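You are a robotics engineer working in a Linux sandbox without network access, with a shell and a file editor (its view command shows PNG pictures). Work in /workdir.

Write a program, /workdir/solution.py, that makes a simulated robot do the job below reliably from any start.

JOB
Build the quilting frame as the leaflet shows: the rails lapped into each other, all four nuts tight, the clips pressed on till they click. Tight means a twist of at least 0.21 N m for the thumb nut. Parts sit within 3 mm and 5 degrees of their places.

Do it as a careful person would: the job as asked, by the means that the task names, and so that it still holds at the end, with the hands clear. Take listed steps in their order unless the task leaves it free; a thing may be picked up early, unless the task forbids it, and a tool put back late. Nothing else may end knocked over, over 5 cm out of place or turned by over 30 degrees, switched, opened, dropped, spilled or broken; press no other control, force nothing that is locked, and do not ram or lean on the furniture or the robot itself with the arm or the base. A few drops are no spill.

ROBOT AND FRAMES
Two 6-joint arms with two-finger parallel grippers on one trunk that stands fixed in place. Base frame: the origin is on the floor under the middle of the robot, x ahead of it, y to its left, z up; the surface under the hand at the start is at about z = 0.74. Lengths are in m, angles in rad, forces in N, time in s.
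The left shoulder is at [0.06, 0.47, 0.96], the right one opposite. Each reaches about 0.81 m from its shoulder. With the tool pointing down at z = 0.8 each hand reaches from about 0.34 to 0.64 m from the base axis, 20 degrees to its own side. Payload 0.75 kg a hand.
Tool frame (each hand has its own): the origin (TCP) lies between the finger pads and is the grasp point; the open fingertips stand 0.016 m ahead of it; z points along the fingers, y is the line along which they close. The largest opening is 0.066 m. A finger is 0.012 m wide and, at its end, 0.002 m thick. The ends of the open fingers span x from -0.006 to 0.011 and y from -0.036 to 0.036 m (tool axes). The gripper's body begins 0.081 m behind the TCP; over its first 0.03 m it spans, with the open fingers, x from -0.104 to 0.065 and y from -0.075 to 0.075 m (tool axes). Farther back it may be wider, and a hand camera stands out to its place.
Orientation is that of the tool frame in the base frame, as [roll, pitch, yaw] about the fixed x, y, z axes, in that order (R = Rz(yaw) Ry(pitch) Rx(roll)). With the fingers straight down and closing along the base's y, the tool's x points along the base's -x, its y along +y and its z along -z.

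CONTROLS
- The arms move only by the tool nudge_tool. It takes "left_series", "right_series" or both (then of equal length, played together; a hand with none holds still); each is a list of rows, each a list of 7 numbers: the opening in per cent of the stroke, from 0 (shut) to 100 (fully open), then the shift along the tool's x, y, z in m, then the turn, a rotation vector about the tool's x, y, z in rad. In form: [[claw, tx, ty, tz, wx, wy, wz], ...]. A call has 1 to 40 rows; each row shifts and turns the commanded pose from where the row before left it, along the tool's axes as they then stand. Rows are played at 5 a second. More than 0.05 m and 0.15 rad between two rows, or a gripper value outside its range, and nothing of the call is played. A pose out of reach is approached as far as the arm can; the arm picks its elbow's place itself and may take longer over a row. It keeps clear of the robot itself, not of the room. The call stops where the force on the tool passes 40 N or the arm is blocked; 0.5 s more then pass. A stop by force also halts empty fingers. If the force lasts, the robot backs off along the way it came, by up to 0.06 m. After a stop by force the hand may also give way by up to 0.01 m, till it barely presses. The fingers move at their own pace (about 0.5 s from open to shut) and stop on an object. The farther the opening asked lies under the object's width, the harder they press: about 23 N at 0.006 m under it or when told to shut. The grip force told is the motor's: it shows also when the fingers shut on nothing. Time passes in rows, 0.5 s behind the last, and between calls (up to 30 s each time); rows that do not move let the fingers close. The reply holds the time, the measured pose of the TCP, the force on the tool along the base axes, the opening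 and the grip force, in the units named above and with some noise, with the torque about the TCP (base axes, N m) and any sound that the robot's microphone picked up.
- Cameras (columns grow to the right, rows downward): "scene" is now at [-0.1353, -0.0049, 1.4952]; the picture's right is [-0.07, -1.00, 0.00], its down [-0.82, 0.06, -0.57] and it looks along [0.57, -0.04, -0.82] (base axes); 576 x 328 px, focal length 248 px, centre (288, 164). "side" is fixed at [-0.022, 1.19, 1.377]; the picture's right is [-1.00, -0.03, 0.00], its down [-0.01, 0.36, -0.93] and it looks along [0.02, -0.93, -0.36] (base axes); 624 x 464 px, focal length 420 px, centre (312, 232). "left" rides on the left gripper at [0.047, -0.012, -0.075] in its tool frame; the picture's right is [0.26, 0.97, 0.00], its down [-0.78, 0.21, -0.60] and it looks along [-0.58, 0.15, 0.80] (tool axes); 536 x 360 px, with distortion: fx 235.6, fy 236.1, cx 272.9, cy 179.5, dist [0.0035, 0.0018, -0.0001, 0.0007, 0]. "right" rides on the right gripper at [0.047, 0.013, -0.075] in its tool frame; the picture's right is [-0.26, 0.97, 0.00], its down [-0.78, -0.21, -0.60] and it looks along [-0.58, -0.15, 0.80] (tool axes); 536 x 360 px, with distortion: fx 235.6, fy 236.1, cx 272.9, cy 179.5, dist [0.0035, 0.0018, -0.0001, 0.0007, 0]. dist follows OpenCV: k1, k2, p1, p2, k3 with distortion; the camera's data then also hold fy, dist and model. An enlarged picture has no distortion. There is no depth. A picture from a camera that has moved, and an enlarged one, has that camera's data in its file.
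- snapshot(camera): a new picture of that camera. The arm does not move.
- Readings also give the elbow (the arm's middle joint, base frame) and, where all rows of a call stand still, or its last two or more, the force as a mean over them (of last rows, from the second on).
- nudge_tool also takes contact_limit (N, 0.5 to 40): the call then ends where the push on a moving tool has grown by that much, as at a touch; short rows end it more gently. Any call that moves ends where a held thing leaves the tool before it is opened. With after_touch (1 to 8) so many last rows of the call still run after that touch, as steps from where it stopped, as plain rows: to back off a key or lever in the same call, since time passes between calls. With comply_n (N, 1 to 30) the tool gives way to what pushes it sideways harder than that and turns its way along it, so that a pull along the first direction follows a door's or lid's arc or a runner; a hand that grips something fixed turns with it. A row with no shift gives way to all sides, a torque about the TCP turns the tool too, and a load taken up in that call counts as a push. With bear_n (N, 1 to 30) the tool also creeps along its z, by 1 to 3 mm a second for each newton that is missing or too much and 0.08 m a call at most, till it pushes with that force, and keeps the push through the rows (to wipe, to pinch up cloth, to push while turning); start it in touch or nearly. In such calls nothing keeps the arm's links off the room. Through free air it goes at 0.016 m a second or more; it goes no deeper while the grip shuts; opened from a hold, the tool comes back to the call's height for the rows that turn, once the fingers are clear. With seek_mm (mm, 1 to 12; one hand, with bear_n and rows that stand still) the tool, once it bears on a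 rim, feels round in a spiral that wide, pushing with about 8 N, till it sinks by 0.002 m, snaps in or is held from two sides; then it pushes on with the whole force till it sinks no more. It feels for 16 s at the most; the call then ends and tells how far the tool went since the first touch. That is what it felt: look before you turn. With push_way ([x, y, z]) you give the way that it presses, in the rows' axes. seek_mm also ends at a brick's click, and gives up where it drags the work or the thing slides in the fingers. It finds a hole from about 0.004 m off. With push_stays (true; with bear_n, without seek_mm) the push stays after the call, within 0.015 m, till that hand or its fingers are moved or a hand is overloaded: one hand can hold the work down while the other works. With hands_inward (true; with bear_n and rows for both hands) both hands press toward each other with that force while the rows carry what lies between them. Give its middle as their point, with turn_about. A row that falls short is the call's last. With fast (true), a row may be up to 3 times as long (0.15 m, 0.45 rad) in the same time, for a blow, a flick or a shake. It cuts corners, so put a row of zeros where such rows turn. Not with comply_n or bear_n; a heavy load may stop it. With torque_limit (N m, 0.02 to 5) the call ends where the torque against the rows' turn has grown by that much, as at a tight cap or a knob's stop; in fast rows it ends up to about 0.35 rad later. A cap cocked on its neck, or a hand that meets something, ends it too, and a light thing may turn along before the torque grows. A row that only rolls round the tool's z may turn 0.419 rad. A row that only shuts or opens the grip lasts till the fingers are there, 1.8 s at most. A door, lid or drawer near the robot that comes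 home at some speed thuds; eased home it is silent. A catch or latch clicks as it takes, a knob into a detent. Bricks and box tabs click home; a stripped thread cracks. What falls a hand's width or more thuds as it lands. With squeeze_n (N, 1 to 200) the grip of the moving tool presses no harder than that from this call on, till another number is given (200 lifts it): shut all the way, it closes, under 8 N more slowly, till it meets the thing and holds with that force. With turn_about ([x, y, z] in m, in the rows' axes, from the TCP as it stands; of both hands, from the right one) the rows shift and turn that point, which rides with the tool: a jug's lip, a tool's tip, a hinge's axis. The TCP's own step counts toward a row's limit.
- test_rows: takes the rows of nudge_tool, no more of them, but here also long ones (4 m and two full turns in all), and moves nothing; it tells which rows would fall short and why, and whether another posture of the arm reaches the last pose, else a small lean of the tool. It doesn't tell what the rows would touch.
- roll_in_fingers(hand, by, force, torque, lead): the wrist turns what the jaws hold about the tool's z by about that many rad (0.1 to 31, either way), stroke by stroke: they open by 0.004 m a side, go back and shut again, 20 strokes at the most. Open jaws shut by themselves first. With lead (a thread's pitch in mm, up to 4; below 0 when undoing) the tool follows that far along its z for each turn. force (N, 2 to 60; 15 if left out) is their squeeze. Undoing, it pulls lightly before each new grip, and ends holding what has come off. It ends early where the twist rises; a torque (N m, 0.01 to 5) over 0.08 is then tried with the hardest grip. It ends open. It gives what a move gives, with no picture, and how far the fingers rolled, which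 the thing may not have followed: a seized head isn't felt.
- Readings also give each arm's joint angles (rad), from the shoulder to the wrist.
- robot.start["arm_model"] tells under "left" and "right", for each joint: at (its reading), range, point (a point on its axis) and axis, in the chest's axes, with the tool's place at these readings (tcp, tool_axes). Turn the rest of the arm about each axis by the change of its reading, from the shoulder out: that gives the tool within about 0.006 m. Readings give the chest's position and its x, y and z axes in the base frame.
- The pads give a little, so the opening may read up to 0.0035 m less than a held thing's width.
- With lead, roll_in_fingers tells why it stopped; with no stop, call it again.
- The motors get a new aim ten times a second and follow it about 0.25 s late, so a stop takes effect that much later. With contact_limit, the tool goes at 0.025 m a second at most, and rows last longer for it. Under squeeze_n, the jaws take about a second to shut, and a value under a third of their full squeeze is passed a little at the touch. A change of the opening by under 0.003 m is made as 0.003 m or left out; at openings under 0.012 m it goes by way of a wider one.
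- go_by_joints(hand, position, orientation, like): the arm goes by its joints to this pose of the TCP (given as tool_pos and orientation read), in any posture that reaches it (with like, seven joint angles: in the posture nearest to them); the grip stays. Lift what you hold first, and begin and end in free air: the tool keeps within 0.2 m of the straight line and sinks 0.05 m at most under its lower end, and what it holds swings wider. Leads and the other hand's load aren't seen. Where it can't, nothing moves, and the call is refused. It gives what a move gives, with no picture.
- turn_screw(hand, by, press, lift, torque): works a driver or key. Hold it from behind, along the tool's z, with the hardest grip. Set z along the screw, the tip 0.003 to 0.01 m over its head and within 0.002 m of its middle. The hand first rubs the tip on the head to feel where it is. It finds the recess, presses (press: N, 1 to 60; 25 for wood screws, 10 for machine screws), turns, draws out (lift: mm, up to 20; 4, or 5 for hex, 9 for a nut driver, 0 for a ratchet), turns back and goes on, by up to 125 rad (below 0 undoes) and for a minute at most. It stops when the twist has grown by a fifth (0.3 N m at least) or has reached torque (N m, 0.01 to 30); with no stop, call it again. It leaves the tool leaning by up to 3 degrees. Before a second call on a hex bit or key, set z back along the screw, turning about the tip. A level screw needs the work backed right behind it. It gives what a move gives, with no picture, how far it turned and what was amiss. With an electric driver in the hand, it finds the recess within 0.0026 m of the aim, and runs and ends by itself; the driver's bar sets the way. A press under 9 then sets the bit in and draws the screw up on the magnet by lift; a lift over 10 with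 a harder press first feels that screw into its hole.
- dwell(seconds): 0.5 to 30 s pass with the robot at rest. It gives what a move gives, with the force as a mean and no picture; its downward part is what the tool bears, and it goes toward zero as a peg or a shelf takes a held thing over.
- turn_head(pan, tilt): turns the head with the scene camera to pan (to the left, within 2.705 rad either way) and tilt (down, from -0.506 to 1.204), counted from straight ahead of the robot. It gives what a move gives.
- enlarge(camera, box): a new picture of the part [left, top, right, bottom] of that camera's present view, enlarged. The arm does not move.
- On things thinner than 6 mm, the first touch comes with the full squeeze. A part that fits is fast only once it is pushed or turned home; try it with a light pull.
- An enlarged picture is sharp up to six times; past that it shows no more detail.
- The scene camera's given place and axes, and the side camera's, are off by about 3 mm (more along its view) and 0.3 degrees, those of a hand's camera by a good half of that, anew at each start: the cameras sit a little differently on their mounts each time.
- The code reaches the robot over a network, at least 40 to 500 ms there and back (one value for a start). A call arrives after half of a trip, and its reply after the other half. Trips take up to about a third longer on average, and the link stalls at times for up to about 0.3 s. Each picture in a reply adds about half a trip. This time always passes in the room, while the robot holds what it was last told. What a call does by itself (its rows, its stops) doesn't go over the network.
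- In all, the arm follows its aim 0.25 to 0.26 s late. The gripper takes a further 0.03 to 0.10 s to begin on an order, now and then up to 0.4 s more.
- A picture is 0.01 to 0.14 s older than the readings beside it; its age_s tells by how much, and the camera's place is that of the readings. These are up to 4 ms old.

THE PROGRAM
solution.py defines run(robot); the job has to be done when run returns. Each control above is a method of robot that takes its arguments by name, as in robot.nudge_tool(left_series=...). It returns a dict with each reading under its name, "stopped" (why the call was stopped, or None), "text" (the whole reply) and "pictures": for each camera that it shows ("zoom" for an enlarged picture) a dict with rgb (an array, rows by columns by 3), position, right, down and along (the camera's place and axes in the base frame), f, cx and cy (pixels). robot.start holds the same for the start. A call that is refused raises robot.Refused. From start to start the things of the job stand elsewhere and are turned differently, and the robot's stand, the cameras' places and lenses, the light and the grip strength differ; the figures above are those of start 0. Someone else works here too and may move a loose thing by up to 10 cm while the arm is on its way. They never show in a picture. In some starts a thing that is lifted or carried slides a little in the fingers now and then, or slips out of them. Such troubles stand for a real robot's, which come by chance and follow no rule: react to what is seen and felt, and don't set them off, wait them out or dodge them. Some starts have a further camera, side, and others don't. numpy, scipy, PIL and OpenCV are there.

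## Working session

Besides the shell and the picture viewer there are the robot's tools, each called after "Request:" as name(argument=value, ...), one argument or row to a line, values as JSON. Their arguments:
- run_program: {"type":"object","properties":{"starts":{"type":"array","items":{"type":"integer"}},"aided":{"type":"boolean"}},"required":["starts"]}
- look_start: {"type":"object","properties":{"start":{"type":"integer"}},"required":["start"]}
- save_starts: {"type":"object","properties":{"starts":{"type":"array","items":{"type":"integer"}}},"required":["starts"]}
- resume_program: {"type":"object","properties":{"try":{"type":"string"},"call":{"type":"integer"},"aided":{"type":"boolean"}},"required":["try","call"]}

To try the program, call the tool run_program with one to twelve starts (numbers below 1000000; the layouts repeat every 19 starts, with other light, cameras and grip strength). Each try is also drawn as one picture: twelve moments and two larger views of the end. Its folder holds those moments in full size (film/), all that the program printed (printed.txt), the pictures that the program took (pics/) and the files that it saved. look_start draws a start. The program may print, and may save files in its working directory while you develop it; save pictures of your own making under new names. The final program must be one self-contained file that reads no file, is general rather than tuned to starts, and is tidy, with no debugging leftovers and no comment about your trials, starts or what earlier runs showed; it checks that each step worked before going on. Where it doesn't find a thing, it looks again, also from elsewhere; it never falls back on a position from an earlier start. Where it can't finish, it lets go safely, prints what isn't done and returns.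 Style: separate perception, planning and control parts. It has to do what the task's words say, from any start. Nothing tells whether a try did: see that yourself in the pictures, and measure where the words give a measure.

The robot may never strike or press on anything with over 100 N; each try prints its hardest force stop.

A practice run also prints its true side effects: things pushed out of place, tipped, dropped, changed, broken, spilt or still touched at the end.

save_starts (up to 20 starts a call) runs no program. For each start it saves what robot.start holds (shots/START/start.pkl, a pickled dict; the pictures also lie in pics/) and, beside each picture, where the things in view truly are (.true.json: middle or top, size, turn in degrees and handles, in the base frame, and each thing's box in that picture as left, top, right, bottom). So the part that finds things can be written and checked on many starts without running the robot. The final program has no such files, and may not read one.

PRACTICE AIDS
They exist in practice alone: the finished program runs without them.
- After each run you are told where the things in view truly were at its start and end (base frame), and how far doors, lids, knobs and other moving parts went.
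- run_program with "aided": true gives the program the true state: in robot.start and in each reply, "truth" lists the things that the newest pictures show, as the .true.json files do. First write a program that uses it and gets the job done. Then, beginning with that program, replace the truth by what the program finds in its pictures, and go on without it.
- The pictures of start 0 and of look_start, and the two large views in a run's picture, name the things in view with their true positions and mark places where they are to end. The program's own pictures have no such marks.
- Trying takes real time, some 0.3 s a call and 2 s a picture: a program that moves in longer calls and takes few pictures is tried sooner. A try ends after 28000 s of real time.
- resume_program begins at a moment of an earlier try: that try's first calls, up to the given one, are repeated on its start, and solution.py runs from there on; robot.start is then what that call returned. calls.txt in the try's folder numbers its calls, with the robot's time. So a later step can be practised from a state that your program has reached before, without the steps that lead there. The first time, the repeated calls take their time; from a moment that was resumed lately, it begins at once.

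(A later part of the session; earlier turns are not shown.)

Request:
run_program(
  starts=[4,16,10,6,8,14,15,0,1,3,5,7],
  aided=true,
)

```text
start 4: the program ran to its end; ended at 149 s after 45 calls; force stops 0; side effects: none; picture: runs/030_start4/film.png
truly, at the start (base frame, m): frame base middle [0.543, 0.01, 0.797], turned -171.0 degrees; long rail middle [0.555, 0.206, 0.757], turned -12.0 degrees; short rail middle [0.578, 0.312, 0.757], turned -12.0 degrees; long rail middle [0.566, 0.259, 0.757], turned -12.0 degrees; short rail middle [0.589, 0.365, 0.757], turned -12.0 degrees; turned leg middle [0.648, -0.227, 0.778], turned 30.0 degrees; washer middle [0.512, -0.219, 0.757], turned -90.0 degrees; turned leg middle [0.662, -0.273, 0.778], turned -90.0 degrees; washer middle [0.512, -0.273, 0.757], turned -90.0 degrees; turned leg middle [0.632, -0.328, 0.778], turned -44.0 degrees; washer middle [0.512, -0.327, 0.757], turned -90.0 degrees; turned leg middle [0.625, -0.385, 0.778], turned 98.0 degrees; washer middle [0.512, -0.381, 0.757], turned -90.0 degrees; thumb nut middle [0.594, -0.205, 0.756], turned -163.0 degrees; quilt clip middle [0.437, -0.219, 0.756], turned 0.0 degrees; thumb nut middle [0.587, -0.273, 0.756], turned -90.0 degrees
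truly, at the end (base frame, m): frame base middle [0.543, 0.01, 0.797], turned -171.0 degrees; long rail middle [0.555, 0.206, 0.757], turned -12.0 degrees; short rail middle [0.578, 0.312, 0.757], turned -12.0 degrees; long rail middle [0.566, 0.259, 0.757], turned -12.0 degrees; short rail middle [0.589, 0.365, 0.757], turned -12.0 degrees; turned leg middle [0.648, -0.227, 0.778], turned 30.0 degrees; washer middle [0.512, -0.219, 0.757], turned -90.0 degrees; turned leg middle [0.662, -0.273, 0.778], turned -90.0 degrees; washer middle [0.512, -0.273, 0.757], turned -90.0 degrees; turned leg middle [0.632, -0.328, 0.778], turned -44.0 degrees; washer middle [0.512, -0.327, 0.757], turned -90.0 degrees; turned leg middle [0.625, -0.385, 0.778], turned 98.0 degrees; thumb nut middle [0.594, -0.205, 0.756], turned -163.0 degrees; quilt clip middle [0.437, -0.219, 0.756], turned 0.0 degrees; thumb nut middle [0.587, -0.273, 0.756], turned -90.0 degrees; quilt clip middle [0.437, -0.273, 0.756], turned 0.0 degrees
Traceback (most recent call last):
  File "/workdir/dev/core.py", line 1722, in watch
    evidence = self.scene.track(view, bodies)
  File "/workdir/dev/tracer.py", line 83, in track
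    say('look',brief(r),*[f'| {nm(b)} {difference(b.local()@pose(b.kind.middle),p)*[1e3,1e3,1e3,57,57,57]} {swell(b)}' for b,p in zip(watched,P)]); return r
                                                                                                            ~~~~~^^^
  File "/workdir/dev/tracer.py", line 53, in swell
    k=e.outline.owners.index(b); m=(e.outline.owner==k)&e.agree&~e.outline.bore
                                                                 ^^^^^^^^^^^^^^
AttributeError: 'Outline' object has no attribute 'bore'

start 16: the program ran to its end; ended at 137 s after 45 calls; force stops 0; side effects: none; picture: runs/030_start16/film.png
truly, at the start (base frame, m): frame base middle [0.491, 0.046, 0.797], turned 17.0 degrees; long rail middle [0.538, 0.234, 0.757], turned -3.0 degrees; short rail middle [0.542, 0.342, 0.757], turned -3.0 degrees; long rail middle [0.54, 0.288, 0.757], turned -3.0 degrees; short rail middle [0.477, 0.404, 0.757], turned 173.0 degrees; turned leg middle [0.591, -0.149, 0.778], turned -7.0 degrees; washer middle [0.462, -0.169, 0.757], turned -90.0 degrees; turned leg middle [0.612, -0.223, 0.778], turned -90.0 degrees; washer middle [0.462, -0.223, 0.757], turned -90.0 degrees; turned leg middle [0.636, -0.299, 0.778], turned -81.0 degrees; washer middle [0.462, -0.277, 0.757], turned -90.0 degrees; turned leg middle [0.591, -0.334, 0.778], turned -105.0 degrees; washer middle [0.462, -0.331, 0.757], turned -90.0 degrees; thumb nut middle [0.542, -0.157, 0.756], turned -170.0 degrees; quilt clip middle [0.365, -0.165, 0.756], turned 146.0 degrees; thumb nut middle [0.537, -0.223, 0.756], turned -90.0 degrees
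truly, at the end (base frame, m): frame base middle [0.491, 0.046, 0.797], turned 17.0 degrees; long rail middle [0.538, 0.234, 0.757], turned -3.0 degrees; short rail middle [0.542, 0.342, 0.757], turned -3.0 degrees; long rail middle [0.54, 0.288, 0.757], turned -3.0 degrees; short rail middle [0.477, 0.404, 0.757], turned 173.0 degrees; turned leg middle [0.591, -0.149, 0.778], turned -7.0 degrees; washer middle [0.462, -0.169, 0.757], turned -90.0 degrees; turned leg middle [0.612, -0.223, 0.778], turned -90.0 degrees; washer middle [0.462, -0.223, 0.757], turned -90.0 degrees; turned leg middle [0.636, -0.299, 0.778], turned -81.0 degrees; washer middle [0.462, -0.277, 0.757], turned -90.0 degrees; turned leg middle [0.591, -0.334, 0.778], turned -105.0 degrees; thumb nut middle [0.542, -0.157, 0.756], turned -170.0 degrees; quilt clip middle [0.365, -0.165, 0.756], turned 146.0 degrees; thumb nut middle [0.537, -0.223, 0.756], turned -90.0 degrees; quilt clip middle [0.387, -0.223, 0.756], turned 0.0 degrees
Traceback (most recent call last):
  File "/workdir/dev/core.py", line 1722, in watch
    evidence = self.scene.track(view, bodies)
  File "/workdir/dev/tracer.py", line 83, in track
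    say('look',brief(r),*[f'| {nm(b)} {difference(b.local()@pose(b.kind.middle),p)*[1e3,1e3,1e3,57,57,57]} {swell(b)}' for b,p in zip(watched,P)]); return r
                                                                                                            ~~~~~^^^
  File "/workdir/dev/tracer.py", line 53, in swell
    k=e.outline.owners.index(b); m=(e.outline.owner==k)&e.agree&~e.outline.bore
                                                                 ^^^^^^^^^^^^^^
AttributeError: 'Outline' object has no attribute 'bore'

start 10: the program ran to its end; ended at 134 s after 44 calls; force stops 0; side effects: none; picture: runs/030_start10/film.png
truly, at the start (base frame, m): frame base middle [0.55, -0.004, 0.797], turned -103.0 degrees; long rail middle [0.596, 0.22, 0.757], turned 3.0 degrees; short rail middle [0.591, 0.328, 0.757], turned 3.0 degrees; long rail middle [0.593, 0.274, 0.757], turned 3.0 degrees; short rail middle [0.588, 0.382, 0.757], turned 3.0 degrees; turned leg middle [0.662, -0.219, 0.778], turned -90.0 degrees; washer middle [0.512, -0.219, 0.757], turned -90.0 degrees; turned leg middle [0.685, -0.275, 0.778], turned -115.0 degrees; washer middle [0.512, -0.273, 0.757], turned -90.0 degrees; turned leg middle [0.689, -0.337, 0.778], turned -70.0 degrees; washer middle [0.512, -0.327, 0.757], turned -90.0 degrees; turned leg middle [0.676, -0.407, 0.778], turned -132.0 degrees; washer middle [0.512, -0.381, 0.757], turned -90.0 degrees; thumb nut middle [0.587, -0.219, 0.756], turned -90.0 degrees; quilt clip middle [0.451, -0.22, 0.756], turned -133.0 degrees; thumb nut middle [0.587, -0.273, 0.756], turned -90.0 degrees
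truly, at the end (base frame, m): frame base middle [0.55, -0.004, 0.797], turned -103.0 degrees; long rail middle [0.596, 0.22, 0.757], turned 3.0 degrees; short rail middle [0.591, 0.328, 0.757], turned 3.0 degrees; long rail middle [0.593, 0.274, 0.757], turned 3.0 degrees; short rail middle [0.588, 0.382, 0.757], turned 3.0 degrees; turned leg middle [0.662, -0.219, 0.778], turned -90.0 degrees; washer middle [0.512, -0.219, 0.757], turned -90.0 degrees; turned leg middle [0.685, -0.275, 0.778], turned -115.0 degrees; washer middle [0.512, -0.273, 0.757], turned -90.0 degrees; turned leg middle [0.689, -0.337, 0.778], turned -70.0 degrees; washer middle [0.512, -0.327, 0.757], turned -90.0 degrees; turned leg middle [0.676, -0.407, 0.778], turned -132.0 degrees; thumb nut middle [0.587, -0.219, 0.756], turned -90.0 degrees; quilt clip middle [0.451, -0.22, 0.756], turned -133.0 degrees; thumb nut middle [0.587, -0.273, 0.756], turned -90.0 degrees; quilt clip middle [0.437, -0.273, 0.756], turned 0.0 degrees
Traceback (most recent call last):
  File "/workdir/dev/core.py", line 1722, in watch
    evidence = self.scene.track(view, bodies)
  File "/workdir/dev/tracer.py", line 83, in track
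    say('look',brief(r),*[f'| {nm(b)} {difference(b.local()@pose(b.kind.middle),p)*[1e3,1e3,1e3,57,57,57]} {swell(b)}' for b,p in zip(watched,P)]); return r
                                                                                                            ~~~~~^^^
  File "/workdir/dev/tracer.py", line 53, in swell
    k=e.outline.owners.index(b); m=(e.outline.owner==k)&e.agree&~e.outline.bore
                                                                 ^^^^^^^^^^^^^^
AttributeError: 'Outline' object has no attribute 'bore'

start 6: the program ran to its end; ended at 143 s after 45 calls; force stops 0; side effects: none; picture: runs/030_start6/film.png
truly, at the start (base frame, m): frame base middle [0.425, 0.049, 0.797], turned 103.0 degrees; long rail middle [0.4, 0.249, 0.757], turned 0.0 degrees; short rail middle [0.4, 0.357, 0.757], turned 0.0 degrees; long rail middle [0.4, 0.303, 0.757], turned 0.0 degrees; short rail middle [0.467, 0.439, 0.757], turned 176.0 degrees; turned leg middle [0.512, -0.169, 0.778], turned -90.0 degrees; washer middle [0.362, -0.169, 0.757], turned -90.0 degrees; turned leg middle [0.512, -0.223, 0.778], turned -90.0 degrees; washer middle [0.362, -0.223, 0.757], turned -90.0 degrees; turned leg middle [0.535, -0.288, 0.778], turned 156.0 degrees; washer middle [0.362, -0.277, 0.757], turned -90.0 degrees; turned leg middle [0.488, -0.327, 0.778], turned -18.0 degrees; washer middle [0.362, -0.331, 0.757], turned -90.0 degrees; thumb nut middle [0.437, -0.169, 0.756], turned -90.0 degrees; quilt clip middle [0.296, -0.148, 0.756], turned -32.0 degrees; thumb nut middle [0.418, -0.216, 0.756], turned -139.0 degrees
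truly, at the end (base frame, m): frame base middle [0.425, 0.049, 0.797], turned 103.0 degrees; long rail middle [0.4, 0.249, 0.757], turned 0.0 degrees; short rail middle [0.4, 0.357, 0.757], turned 0.0 degrees; long rail middle [0.4, 0.303, 0.757], turned 0.0 degrees; short rail middle [0.467, 0.439, 0.757], turned 176.0 degrees; turned leg middle [0.512, -0.169, 0.778], turned -90.0 degrees; washer middle [0.362, -0.169, 0.757], turned -90.0 degrees; turned leg middle [0.512, -0.223, 0.778], turned -90.0 degrees; washer middle [0.362, -0.223, 0.757], turned -90.0 degrees; turned leg middle [0.535, -0.288, 0.778], turned 156.0 degrees; turned leg middle [0.488, -0.327, 0.778], turned -18.0 degrees; thumb nut middle [0.437, -0.169, 0.756], turned -90.0 degrees; quilt clip middle [0.296, -0.148, 0.756], turned -32.0 degrees; thumb nut middle [0.418, -0.216, 0.756], turned -139.0 degrees; quilt clip middle [0.287, -0.223, 0.756], turned 0.0 degrees; thumb nut middle [0.437, -0.277, 0.756], turned -90.0 degrees
Traceback (most recent call last):
  File "/workdir/dev/core.py", line 1722, in watch
    evidence = self.scene.track(view, bodies)
  File "/workdir/dev/tracer.py", line 83, in track
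    say('look',brief(r),*[f'| {nm(b)} {difference(b.local()@pose(b.kind.middle),p)*[1e3,1e3,1e3,57,57,57]} {swell(b)}' for b,p in zip(watched,P)]); return r
                                                                                                            ~~~~~^^^
  File "/workdir/dev/tracer.py", line 53, in swell
    k=e.outline.owners.index(b); m=(e.outline.owner==k)&e.agree&~e.outline.bore
                                                                 ^^^^^^^^^^^^^^
AttributeError: 'Outline' object has no attribute 'bore'

start 8: the program ran to its end; ended at 139 s after 43 calls; force stops 0; side effects: none; picture: runs/030_start8/film.png
truly, at the start (base frame, m): frame base middle [0.522, 0.046, 0.797], turned 99.0 degrees; long rail middle [0.45, 0.251, 0.757], turned -1.0 degrees; short rail middle [0.452, 0.359, 0.757], turned -1.0 degrees; long rail middle [0.451, 0.305, 0.757], turned -1.0 degrees; short rail middle [0.42, 0.415, 0.757], turned -6.0 degrees; turned leg middle [0.537, -0.146, 0.778], turned -171.0 degrees; washer middle [0.414, -0.168, 0.757], turned -90.0 degrees; turned leg middle [0.564, -0.221, 0.778], turned -90.0 degrees; washer middle [0.414, -0.222, 0.757], turned -90.0 degrees; turned leg middle [0.564, -0.275, 0.778], turned -90.0 degrees; washer middle [0.414, -0.276, 0.757], turned -90.0 degrees; turned leg middle [0.565, -0.329, 0.778], turned -90.0 degrees; washer middle [0.415, -0.33, 0.757], turned -90.0 degrees; thumb nut middle [0.489, -0.167, 0.756], turned -90.0 degrees; quilt clip middle [0.339, -0.168, 0.756], turned 0.0 degrees; thumb nut middle [0.489, -0.221, 0.756], turned -90.0 degrees
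truly, at the end (base frame, m): frame base middle [0.522, 0.046, 0.797], turned 99.0 degrees; long rail middle [0.45, 0.251, 0.757], turned -1.0 degrees; short rail middle [0.452, 0.359, 0.757], turned -1.0 degrees; long rail middle [0.451, 0.305, 0.757], turned -1.0 degrees; short rail middle [0.42, 0.415, 0.757], turned -6.0 degrees; turned leg middle [0.537, -0.146, 0.778], turned -171.0 degrees; washer middle [0.414, -0.168, 0.757], turned -90.0 degrees; turned leg middle [0.564, -0.221, 0.778], turned -90.0 degrees; washer middle [0.414, -0.222, 0.757], turned -90.0 degrees; turned leg middle [0.564, -0.275, 0.778], turned -90.0 degrees; turned leg middle [0.565, -0.329, 0.778], turned -90.0 degrees; thumb nut middle [0.489, -0.167, 0.756], turned -90.0 degrees; quilt clip middle [0.339, -0.168, 0.756], turned 0.0 degrees; thumb nut middle [0.489, -0.221, 0.756], turned -90.0 degrees; quilt clip middle [0.339, -0.222, 0.756], turned 0.0 degrees; thumb nut middle [0.489, -0.275, 0.756], turned -90.0 degrees
Traceback (most recent call last):
  File "/workdir/dev/core.py", line 1722, in watch
    evidence = self.scene.track(view, bodies)
  File "/workdir/dev/tracer.py", line 83, in track
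    say('look',brief(r),*[f'| {nm(b)} {difference(b.local()@pose(b.kind.middle),p)*[1e3,1e3,1e3,57,57,57]} {swell(b)}' for b,p in zip(watched,P)]); return r
                                                                                                            ~~~~~^^^
  File "/workdir/dev/tracer.py", line 53, in swell
    k=e.outline.owners.index(b); m=(e.outline.owner==k)&e.agree&~e.outline.bore
                                                                 ^^^^^^^^^^^^^^
AttributeError: 'Outline' object has no attribute 'bore'

start 14: the program ran to its end; ended at 138 s after 46 calls; force stops 0; side effects: none; picture: runs/030_start14/film.png
truly, at the start (base frame, m): frame base middle [0.597, -0.114, 0.797], turned 80.0 degrees; long rail middle [0.555, 0.079, 0.757], turned -179.0 degrees; short rail middle [0.53, 0.207, 0.757], turned -1.0 degrees; long rail middle [0.529, 0.153, 0.757], turned -1.0 degrees; short rail middle [0.59, 0.288, 0.757], turned -165.0 degrees; turned leg middle [0.647, -0.325, 0.778], turned 11.0 degrees; washer middle [0.513, -0.319, 0.757], turned -90.0 degrees; turned leg middle [0.663, -0.373, 0.778], turned -90.0 degrees; washer middle [0.513, -0.373, 0.757], turned -90.0 degrees; turned leg middle [0.628, -0.42, 0.778], turned -92.0 degrees; washer middle [0.513, -0.427, 0.757], turned -90.0 degrees; turned leg middle [0.663, -0.481, 0.778], turned -90.0 degrees; washer middle [0.513, -0.481, 0.757], turned -90.0 degrees; thumb nut middle [0.577, -0.309, 0.756], turned -61.0 degrees; quilt clip middle [0.459, -0.32, 0.756], turned -84.0 degrees; thumb nut middle [0.588, -0.373, 0.756], turned -90.0 degrees
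truly, at the end (base frame, m): frame base middle [0.597, -0.114, 0.797], turned 80.0 degrees; long rail middle [0.555, 0.079, 0.757], turned -179.0 degrees; short rail middle [0.53, 0.207, 0.757], turned -1.0 degrees; long rail middle [0.529, 0.153, 0.757], turned -1.0 degrees; short rail middle [0.59, 0.288, 0.757], turned -165.0 degrees; turned leg middle [0.647, -0.325, 0.778], turned 11.0 degrees; washer middle [0.513, -0.319, 0.757], turned -90.0 degrees; turned leg middle [0.663, -0.373, 0.778], turned -90.0 degrees; turned leg middle [0.628, -0.42, 0.778], turned -92.0 degrees; turned leg middle [0.663, -0.481, 0.778], turned -90.0 degrees; thumb nut middle [0.577, -0.309, 0.756], turned -61.0 degrees; quilt clip middle [0.459, -0.32, 0.756], turned -84.0 degrees; thumb nut middle [0.588, -0.373, 0.756], turned -90.0 degrees; quilt clip middle [0.438, -0.373, 0.756], turned 0.0 degrees; thumb nut middle [0.588, -0.427, 0.756], turned -90.0 degrees; quilt clip middle [0.438, -0.427, 0.756], turned 0.0 degrees
Traceback (most recent call last):
  File "/workdir/dev/core.py", line 1722, in watch
    evidence = self.scene.track(view, bodies)
  File "/workdir/dev/tracer.py", line 83, in track
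    say('look',brief(r),*[f'| {nm(b)} {difference(b.local()@pose(b.kind.middle),p)*[1e3,1e3,1e3,57,57,57]} {swell(b)}' for b,p in zip(watched,P)]); return r
                                                                                                            ~~~~~^^^
  File "/workdir/dev/tracer.py", line 53, in swell
    k=e.outline.owners.index(b); m=(e.outline.owner==k)&e.agree&~e.outline.bore
                                                                 ^^^^^^^^^^^^^^
AttributeError: 'Outline' object has no attribute 'bore'

start 15: the program ran to its end; ended at 138 s after 46 calls; force stops 0; side effects: none; picture: runs/030_start15/film.png
truly, at the start (base frame, m): frame base middle [0.567, -0.118, 0.797], turned -5.0 degrees; long rail middle [0.593, 0.077, 0.757], turned 1.0 degrees; short rail middle [0.632, 0.275, 0.757], turned 108.0 degrees; long rail middle [0.541, 0.148, 0.757], turned 1.0 degrees; short rail middle [0.458, 0.273, 0.757], turned -157.0 degrees; turned leg middle [0.656, -0.303, 0.778], turned -151.0 degrees; washer middle [0.512, -0.319, 0.757], turned -90.0 degrees; turned leg middle [0.646, -0.375, 0.778], turned -9.0 degrees; washer middle [0.512, -0.373, 0.757], turned -90.0 degrees; turned leg middle [0.688, -0.436, 0.778], turned 5.0 degrees; washer middle [0.513, -0.427, 0.757], turned -90.0 degrees; turned leg middle [0.611, -0.488, 0.778], turned 7.0 degrees; washer middle [0.513, -0.481, 0.757], turned -90.0 degrees; thumb nut middle [0.587, -0.319, 0.756], turned -90.0 degrees; quilt clip middle [0.438, -0.319, 0.756], turned 0.0 degrees; thumb nut middle [0.587, -0.373, 0.756], turned -90.0 degrees
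truly, at the end (base frame, m): frame base middle [0.567, -0.118, 0.797], turned -5.0 degrees; long rail middle [0.593, 0.077, 0.757], turned 1.0 degrees; short rail middle [0.632, 0.275, 0.757], turned 108.0 degrees; long rail middle [0.541, 0.148, 0.757], turned 1.0 degrees; short rail middle [0.458, 0.273, 0.757], turned -157.0 degrees; turned leg middle [0.656, -0.303, 0.778], turned -151.0 degrees; washer middle [0.512, -0.319, 0.757], turned -90.0 degrees; turned leg middle [0.646, -0.375, 0.778], turned -9.0 degrees; turned leg middle [0.688, -0.436, 0.778], turned 5.0 degrees; turned leg middle [0.611, -0.488, 0.778], turned 7.0 degrees; thumb nut middle [0.587, -0.319, 0.756], turned -90.0 degrees; quilt clip middle [0.438, -0.319, 0.756], turned 0.0 degrees; thumb nut middle [0.587, -0.373, 0.756], turned -90.0 degrees; quilt clip middle [0.438, -0.373, 0.756], turned 0.0 degrees; thumb nut middle [0.587, -0.427, 0.756], turned -90.0 degrees; quilt clip middle [0.438, -0.427, 0.756], turned 0.0 degrees
Traceback (most recent call last):
  File "/workdir/dev/core.py", line 1722, in watch
    evidence = self.scene.track(view, bodies)
  File "/workdir/dev/tracer.py", line 83, in track
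    say('look',brief(r),*[f'| {nm(b)} {difference(b.local()@pose(b.kind.middle),p)*[1e3,1e3,1e3,57,57,57]} {swell(b)}' for b,p in zip(watched,P)]); return r
                                                                                                            ~~~~~^^^
  File "/workdir/dev/tracer.py", line 53, in swell
    k=e.outline.owners.index(b); m=(e.outline.owner==k)&e.agree&~e.outline.bore
                                                                 ^^^^^^^^^^^^^^
AttributeError: 'Outline' object has no attribute 'bore'

start 0: the program ran to its end; ended at 132 s after 45 calls; force stops 0; side effects: none; picture: runs/030_start0/film.png
truly, at the start (base frame, m): frame base middle [0.5, -0.099, 0.797], turned -17.0 degrees; long rail middle [0.536, 0.098, 0.757], turned 4.0 degrees; short rail middle [0.528, 0.206, 0.757], turned 4.0 degrees; long rail middle [0.532, 0.152, 0.757], turned 4.0 degrees; short rail middle [0.524, 0.26, 0.757], turned 4.0 degrees; turned leg middle [0.594, -0.307, 0.778], turned 92.0 degrees; turned leg middle [0.6, -0.36, 0.778], turned 92.0 degrees; washer middle [0.462, -0.373, 0.757], turned -90.0 degrees; turned leg middle [0.628, -0.423, 0.778], turned 119.0 degrees; washer middle [0.462, -0.427, 0.757], turned -90.0 degrees; turned leg middle [0.587, -0.504, 0.778], turned 117.0 degrees; washer middle [0.462, -0.481, 0.757], turned -90.0 degrees; thumb nut middle [0.517, -0.318, 0.756], turned -76.0 degrees; quilt clip middle [0.369, -0.292, 0.756], turned 112.0 degrees; thumb nut middle [0.537, -0.373, 0.756], turned -90.0 degrees; quilt clip middle [0.387, -0.373, 0.756], turned 0.0 degrees
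truly, at the end (base frame, m): frame base middle [0.5, -0.099, 0.797], turned -17.0 degrees; long rail middle [0.536, 0.098, 0.757], turned 4.0 degrees; short rail middle [0.528, 0.206, 0.757], turned 4.0 degrees; long rail middle [0.532, 0.152, 0.757], turned 4.0 degrees; short rail middle [0.524, 0.26, 0.757], turned 4.0 degrees; turned leg middle [0.594, -0.307, 0.778], turned 92.0 degrees; washer middle [0.462, -0.319, 0.757], turned -90.0 degrees; turned leg middle [0.6, -0.36, 0.778], turned 92.0 degrees; turned leg middle [0.628, -0.423, 0.778], turned 119.0 degrees; turned leg middle [0.587, -0.504, 0.778], turned 117.0 degrees; thumb nut middle [0.517, -0.318, 0.756], turned -76.0 degrees; quilt clip middle [0.369, -0.292, 0.756], turned 112.0 degrees; thumb nut middle [0.537, -0.373, 0.756], turned -90.0 degrees; quilt clip middle [0.387, -0.373, 0.756], turned 0.0 degrees; thumb nut middle [0.537, -0.427, 0.756], turned -90.0 degrees; quilt clip middle [0.387, -0.427, 0.756], turned 0.0 degrees
Traceback (most recent call last):
  File "/workdir/dev/core.py", line 1722, in watch
    evidence = self.scene.track(view, bodies)
  File "/workdir/dev/tracer.py", line 83, in track
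    say('look',brief(r),*[f'| {nm(b)} {difference(b.local()@pose(b.kind.middle),p)*[1e3,1e3,1e3,57,57,57]} {swell(b)}' for b,p in zip(watched,P)]); return r
                                                                                                            ~~~~~^^^
  File "/workdir/dev/tracer.py", line 53, in swell
    k=e.outline.owners.index(b); m=(e.outline.owner==k)&e.agree&~e.outline.bore
                                                                 ^^^^^^^^^^^^^^
AttributeError: 'Outline' object has no attribute 'bore'

start 1: the program ran to its end; ended at 147 s after 45 calls; force stops 0; side effects: none; picture: runs/030_start1/film.png
truly, at the start (base frame, m): frame base middle [0.429, -0.015, 0.797], turned 2.0 degrees; long rail middle [0.42, 0.212, 0.757], turned -1.0 degrees; short rail middle [0.378, 0.32, 0.757], turned 0.0 degrees; long rail middle [0.378, 0.266, 0.757], turned 0.0 degrees; short rail middle [0.318, 0.405, 0.757], turned 162.0 degrees; turned leg middle [0.513, -0.219, 0.778], turned -90.0 degrees; washer middle [0.363, -0.219, 0.757], turned -90.0 degrees; turned leg middle [0.513, -0.273, 0.778], turned -90.0 degrees; washer middle [0.363, -0.273, 0.757], turned -90.0 degrees; turned leg middle [0.513, -0.327, 0.778], turned -90.0 degrees; washer middle [0.363, -0.327, 0.757], turned -90.0 degrees; turned leg middle [0.512, -0.406, 0.778], turned -120.0 degrees; washer middle [0.363, -0.381, 0.757], turned -90.0 degrees; thumb nut middle [0.438, -0.219, 0.756], turned -90.0 degrees; quilt clip middle [0.308, -0.199, 0.756], turned -143.0 degrees; thumb nut middle [0.438, -0.273, 0.756], turned -90.0 degrees
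truly, at the end (base frame, m): frame base middle [0.429, -0.015, 0.797], turned 2.0 degrees; long rail middle [0.42, 0.212, 0.757], turned -1.0 degrees; short rail middle [0.378, 0.32, 0.757], turned 0.0 degrees; long rail middle [0.378, 0.266, 0.757], turned 0.0 degrees; short rail middle [0.318, 0.405, 0.757], turned 162.0 degrees; turned leg middle [0.513, -0.219, 0.778], turned -90.0 degrees; washer middle [0.363, -0.219, 0.757], turned -90.0 degrees; turned leg middle [0.513, -0.273, 0.778], turned -90.0 degrees; washer middle [0.363, -0.273, 0.757], turned -90.0 degrees; turned leg middle [0.513, -0.327, 0.778], turned -90.0 degrees; washer middle [0.363, -0.327, 0.757], turned -90.0 degrees; turned leg middle [0.512, -0.406, 0.778], turned -120.0 degrees; washer middle [0.363, -0.381, 0.757], turned -90.0 degrees; thumb nut middle [0.438, -0.219, 0.756], turned -90.0 degrees; quilt clip middle [0.308, -0.199, 0.756], turned -143.0 degrees; thumb nut middle [0.438, -0.273, 0.756], turned -90.0 degrees
Traceback (most recent call last):
  File "/workdir/dev/core.py", line 1722, in watch
    evidence = self.scene.track(view, bodies)
  File "/workdir/dev/tracer.py", line 83, in track
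    say('look',brief(r),*[f'| {nm(b)} {difference(b.local()@pose(b.kind.middle),p)*[1e3,1e3,1e3,57,57,57]} {swell(b)}' for b,p in zip(watched,P)]); return r
                                                                                                            ~~~~~^^^
  File "/workdir/dev/tracer.py", line 53, in swell
    k=e.outline.owners.index(b); m=(e.outline.owner==k)&e.agree&~e.outline.bore
                                                                 ^^^^^^^^^^^^^^
AttributeError: 'Outline' object has no attribute 'bore'

start 3: the program ran to its end; ended at 134 s after 44 calls; force stops 0; side effects: none; picture: runs/030_start3/film.png
truly, at the start (base frame, m): frame base middle [0.535, -0.056, 0.797], turned -13.0 degrees; long rail middle [0.505, 0.149, 0.757], turned -11.0 degrees; short rail middle [0.526, 0.255, 0.757], turned -11.0 degrees; long rail middle [0.515, 0.202, 0.757], turned -11.0 degrees; short rail middle [0.459, 0.339, 0.757], turned 167.0 degrees; turned leg middle [0.612, -0.269, 0.778], turned -90.0 degrees; washer middle [0.462, -0.269, 0.757], turned -90.0 degrees; turned leg middle [0.612, -0.323, 0.778], turned -90.0 degrees; washer middle [0.462, -0.323, 0.757], turned -90.0 degrees; turned leg middle [0.631, -0.384, 0.778], turned -63.0 degrees; washer middle [0.462, -0.377, 0.757], turned -90.0 degrees; turned leg middle [0.612, -0.431, 0.778], turned -90.0 degrees; washer middle [0.462, -0.431, 0.757], turned -90.0 degrees; thumb nut middle [0.568, -0.252, 0.756], turned -67.0 degrees; quilt clip middle [0.387, -0.269, 0.756], turned 0.0 degrees; thumb nut middle [0.516, -0.301, 0.756], turned -32.0 degrees
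truly, at the end (base frame, m): frame base middle [0.535, -0.056, 0.797], turned -13.0 degrees; long rail middle [0.505, 0.149, 0.757], turned -11.0 degrees; short rail middle [0.526, 0.255, 0.757], turned -11.0 degrees; long rail middle [0.515, 0.202, 0.757], turned -11.0 degrees; short rail middle [0.459, 0.339, 0.757], turned 167.0 degrees; turned leg middle [0.612, -0.269, 0.778], turned -90.0 degrees; washer middle [0.462, -0.269, 0.757], turned -90.0 degrees; turned leg middle [0.612, -0.323, 0.778], turned -90.0 degrees; turned leg middle [0.631, -0.384, 0.778], turned -63.0 degrees; turned leg middle [0.612, -0.431, 0.778], turned -90.0 degrees; thumb nut middle [0.568, -0.252, 0.756], turned -67.0 degrees; quilt clip middle [0.387, -0.269, 0.756], turned 0.0 degrees; thumb nut middle [0.516, -0.301, 0.756], turned -32.0 degrees; quilt clip middle [0.387, -0.323, 0.756], turned 0.0 degrees; thumb nut middle [0.552, -0.384, 0.756], turned -173.0 degrees; quilt clip middle [0.387, -0.377, 0.756], turned 0.0 degrees
Traceback (most recent call last):
  File "/workdir/dev/core.py", line 1722, in watch
    evidence = self.scene.track(view, bodies)
  File "/workdir/dev/tracer.py", line 83, in track
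    say('look',brief(r),*[f'| {nm(b)} {difference(b.local()@pose(b.kind.middle),p)*[1e3,1e3,1e3,57,57,57]} {swell(b)}' for b,p in zip(watched,P)]); return r
                                                                                                            ~~~~~^^^
  File "/workdir/dev/tracer.py", line 53, in swell
    k=e.outline.owners.index(b); m=(e.outline.owner==k)&e.agree&~e.outline.bore
                                                                 ^^^^^^^^^^^^^^
AttributeError: 'Outline' object has no attribute 'bore'

start 5: the program ran to its end; ended at 110 s after 36 calls; force stops 0; side effects: none; picture: runs/030_start5/film.png
truly, at the start (base frame, m): frame base middle [0.421, -0.103, 0.797], turned -81.0 degrees; long rail middle [0.401, 0.117, 0.757], turned 10.0 degrees; short rail middle [0.383, 0.223, 0.757], turned 10.0 degrees; long rail middle [0.392, 0.17, 0.757], turned 10.0 degrees; short rail middle [0.375, 0.277, 0.757], turned 10.0 degrees; turned leg middle [0.543, -0.32, 0.778], turned -73.0 degrees; washer middle [0.362, -0.319, 0.757], turned -90.0 degrees; turned leg middle [0.512, -0.373, 0.778], turned -90.0 degrees; washer middle [0.362, -0.373, 0.757], turned -90.0 degrees; turned leg middle [0.512, -0.427, 0.778], turned -90.0 degrees; washer middle [0.362, -0.427, 0.757], turned -90.0 degrees; turned leg middle [0.544, -0.476, 0.778], turned 60.0 degrees; washer middle [0.362, -0.481, 0.757], turned -90.0 degrees; thumb nut middle [0.487, -0.311, 0.756], turned -105.0 degrees; quilt clip middle [0.284, -0.306, 0.756], turned 75.0 degrees; thumb nut middle [0.468, -0.364, 0.756], turned 27.0 degrees
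truly, at the end (base frame, m): frame base middle [0.421, -0.103, 0.797], turned -81.0 degrees; long rail middle [0.401, 0.117, 0.757], turned 10.0 degrees; short rail middle [0.383, 0.223, 0.757], turned 10.0 degrees; long rail middle [0.392, 0.17, 0.757], turned 10.0 degrees; short rail middle [0.375, 0.277, 0.757], turned 10.0 degrees; turned leg middle [0.543, -0.32, 0.778], turned -73.0 degrees; washer middle [0.362, -0.319, 0.757], turned -90.0 degrees; turned leg middle [0.512, -0.373, 0.778], turned -90.0 degrees; washer middle [0.362, -0.373, 0.757], turned -90.0 degrees; turned leg middle [0.512, -0.427, 0.778], turned -90.0 degrees; turned leg middle [0.544, -0.476, 0.778], turned 60.0 degrees; thumb nut middle [0.487, -0.311, 0.756], turned -105.0 degrees; quilt clip middle [0.284, -0.306, 0.756], turned 75.0 degrees; thumb nut middle [0.468, -0.364, 0.756], turned 27.0 degrees; quilt clip middle [0.287, -0.373, 0.756], turned 0.0 degrees; thumb nut middle [0.437, -0.427, 0.756], turned -90.0 degrees
Traceback (most recent call last):
  File "/workdir/dev/core.py", line 1722, in watch
    evidence = self.scene.track(view, bodies)
  File "/workdir/dev/tracer.py", line 83, in track
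    say('look',brief(r),*[f'| {nm(b)} {difference(b.local()@pose(b.kind.middle),p)*[1e3,1e3,1e3,57,57,57]} {swell(b)}' for b,p in zip(watched,P)]); return r
                                                                                                            ~~~~~^^^
  File "/workdir/dev/tracer.py", line 53, in swell
    k=e.outline.owners.index(b); m=(e.outline.owner==k)&e.agree&~e.outline.bore
                                                                 ^^^^^^^^^^^^^^
AttributeError: 'Outline' object has no attribute 'bore'

start 7: the program ran to its end; ended at 125 s after 35 calls; force stops 0; side effects: none; picture: runs/030_start7/film.png
truly, at the start (base frame, m): frame base middle [0.395, -0.081, 0.797], turned 5.0 degrees; long rail middle [0.407, 0.162, 0.757], turned -9.0 degrees; short rail middle [0.425, 0.268, 0.757], turned -9.0 degrees; long rail middle [0.416, 0.215, 0.757], turned -9.0 degrees; short rail middle [0.434, 0.322, 0.757], turned -9.0 degrees; turned leg middle [0.514, -0.261, 0.778], turned -93.0 degrees; washer middle [0.364, -0.252, 0.757], turned -93.0 degrees; turned leg middle [0.511, -0.314, 0.778], turned -93.0 degrees; washer middle [0.361, -0.306, 0.757], turned -93.0 degrees; turned leg middle [0.534, -0.378, 0.778], turned 49.0 degrees; washer middle [0.358, -0.36, 0.757], turned -93.0 degrees; turned leg middle [0.456, -0.41, 0.778], turned -82.0 degrees; washer middle [0.354, -0.413, 0.757], turned -93.0 degrees; thumb nut middle [0.439, -0.256, 0.756], turned -93.0 degrees; quilt clip middle [0.274, -0.247, 0.756], turned -62.0 degrees; thumb nut middle [0.436, -0.31, 0.756], turned -93.0 degrees
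truly, at the end (base frame, m): frame base middle [0.395, -0.081, 0.797], turned 5.0 degrees; long rail middle [0.407, 0.162, 0.757], turned -9.0 degrees; short rail middle [0.425, 0.268, 0.757], turned -9.0 degrees; long rail middle [0.416, 0.215, 0.757], turned -9.0 degrees; short rail middle [0.434, 0.322, 0.757], turned -9.0 degrees; turned leg middle [0.514, -0.261, 0.778], turned -93.0 degrees; turned leg middle [0.511, -0.314, 0.778], turned -93.0 degrees; turned leg middle [0.534, -0.378, 0.778], turned 49.0 degrees; turned leg middle [0.456, -0.41, 0.778], turned -82.0 degrees; thumb nut middle [0.439, -0.256, 0.756], turned -93.0 degrees; quilt clip middle [0.274, -0.247, 0.756], turned -62.0 degrees; thumb nut middle [0.436, -0.31, 0.756], turned -93.0 degrees; quilt clip middle [0.286, -0.301, 0.756], turned -3.0 degrees; thumb nut middle [0.433, -0.364, 0.756], turned -93.0 degrees; quilt clip middle [0.283, -0.355, 0.756], turned -3.0 degrees; thumb nut middle [0.4, -0.443, 0.756], turned -71.0 degrees
Traceback (most recent call last):
  File "/workdir/dev/core.py", line 1722, in watch
    evidence = self.scene.track(view, bodies)
  File "/workdir/dev/tracer.py", line 83, in track
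    say('look',brief(r),*[f'| {nm(b)} {difference(b.local()@pose(b.kind.middle),p)*[1e3,1e3,1e3,57,57,57]} {swell(b)}' for b,p in zip(watched,P)]); return r
                                                                                                            ~~~~~^^^
  File "/workdir/dev/tracer.py", line 53, in swell
    k=e.outline.owners.index(b); m=(e.outline.owner==k)&e.agree&~e.outline.bore
                                                                 ^^^^^^^^^^^^^^
AttributeError: 'Outline' object has no attribute 'bore'
```

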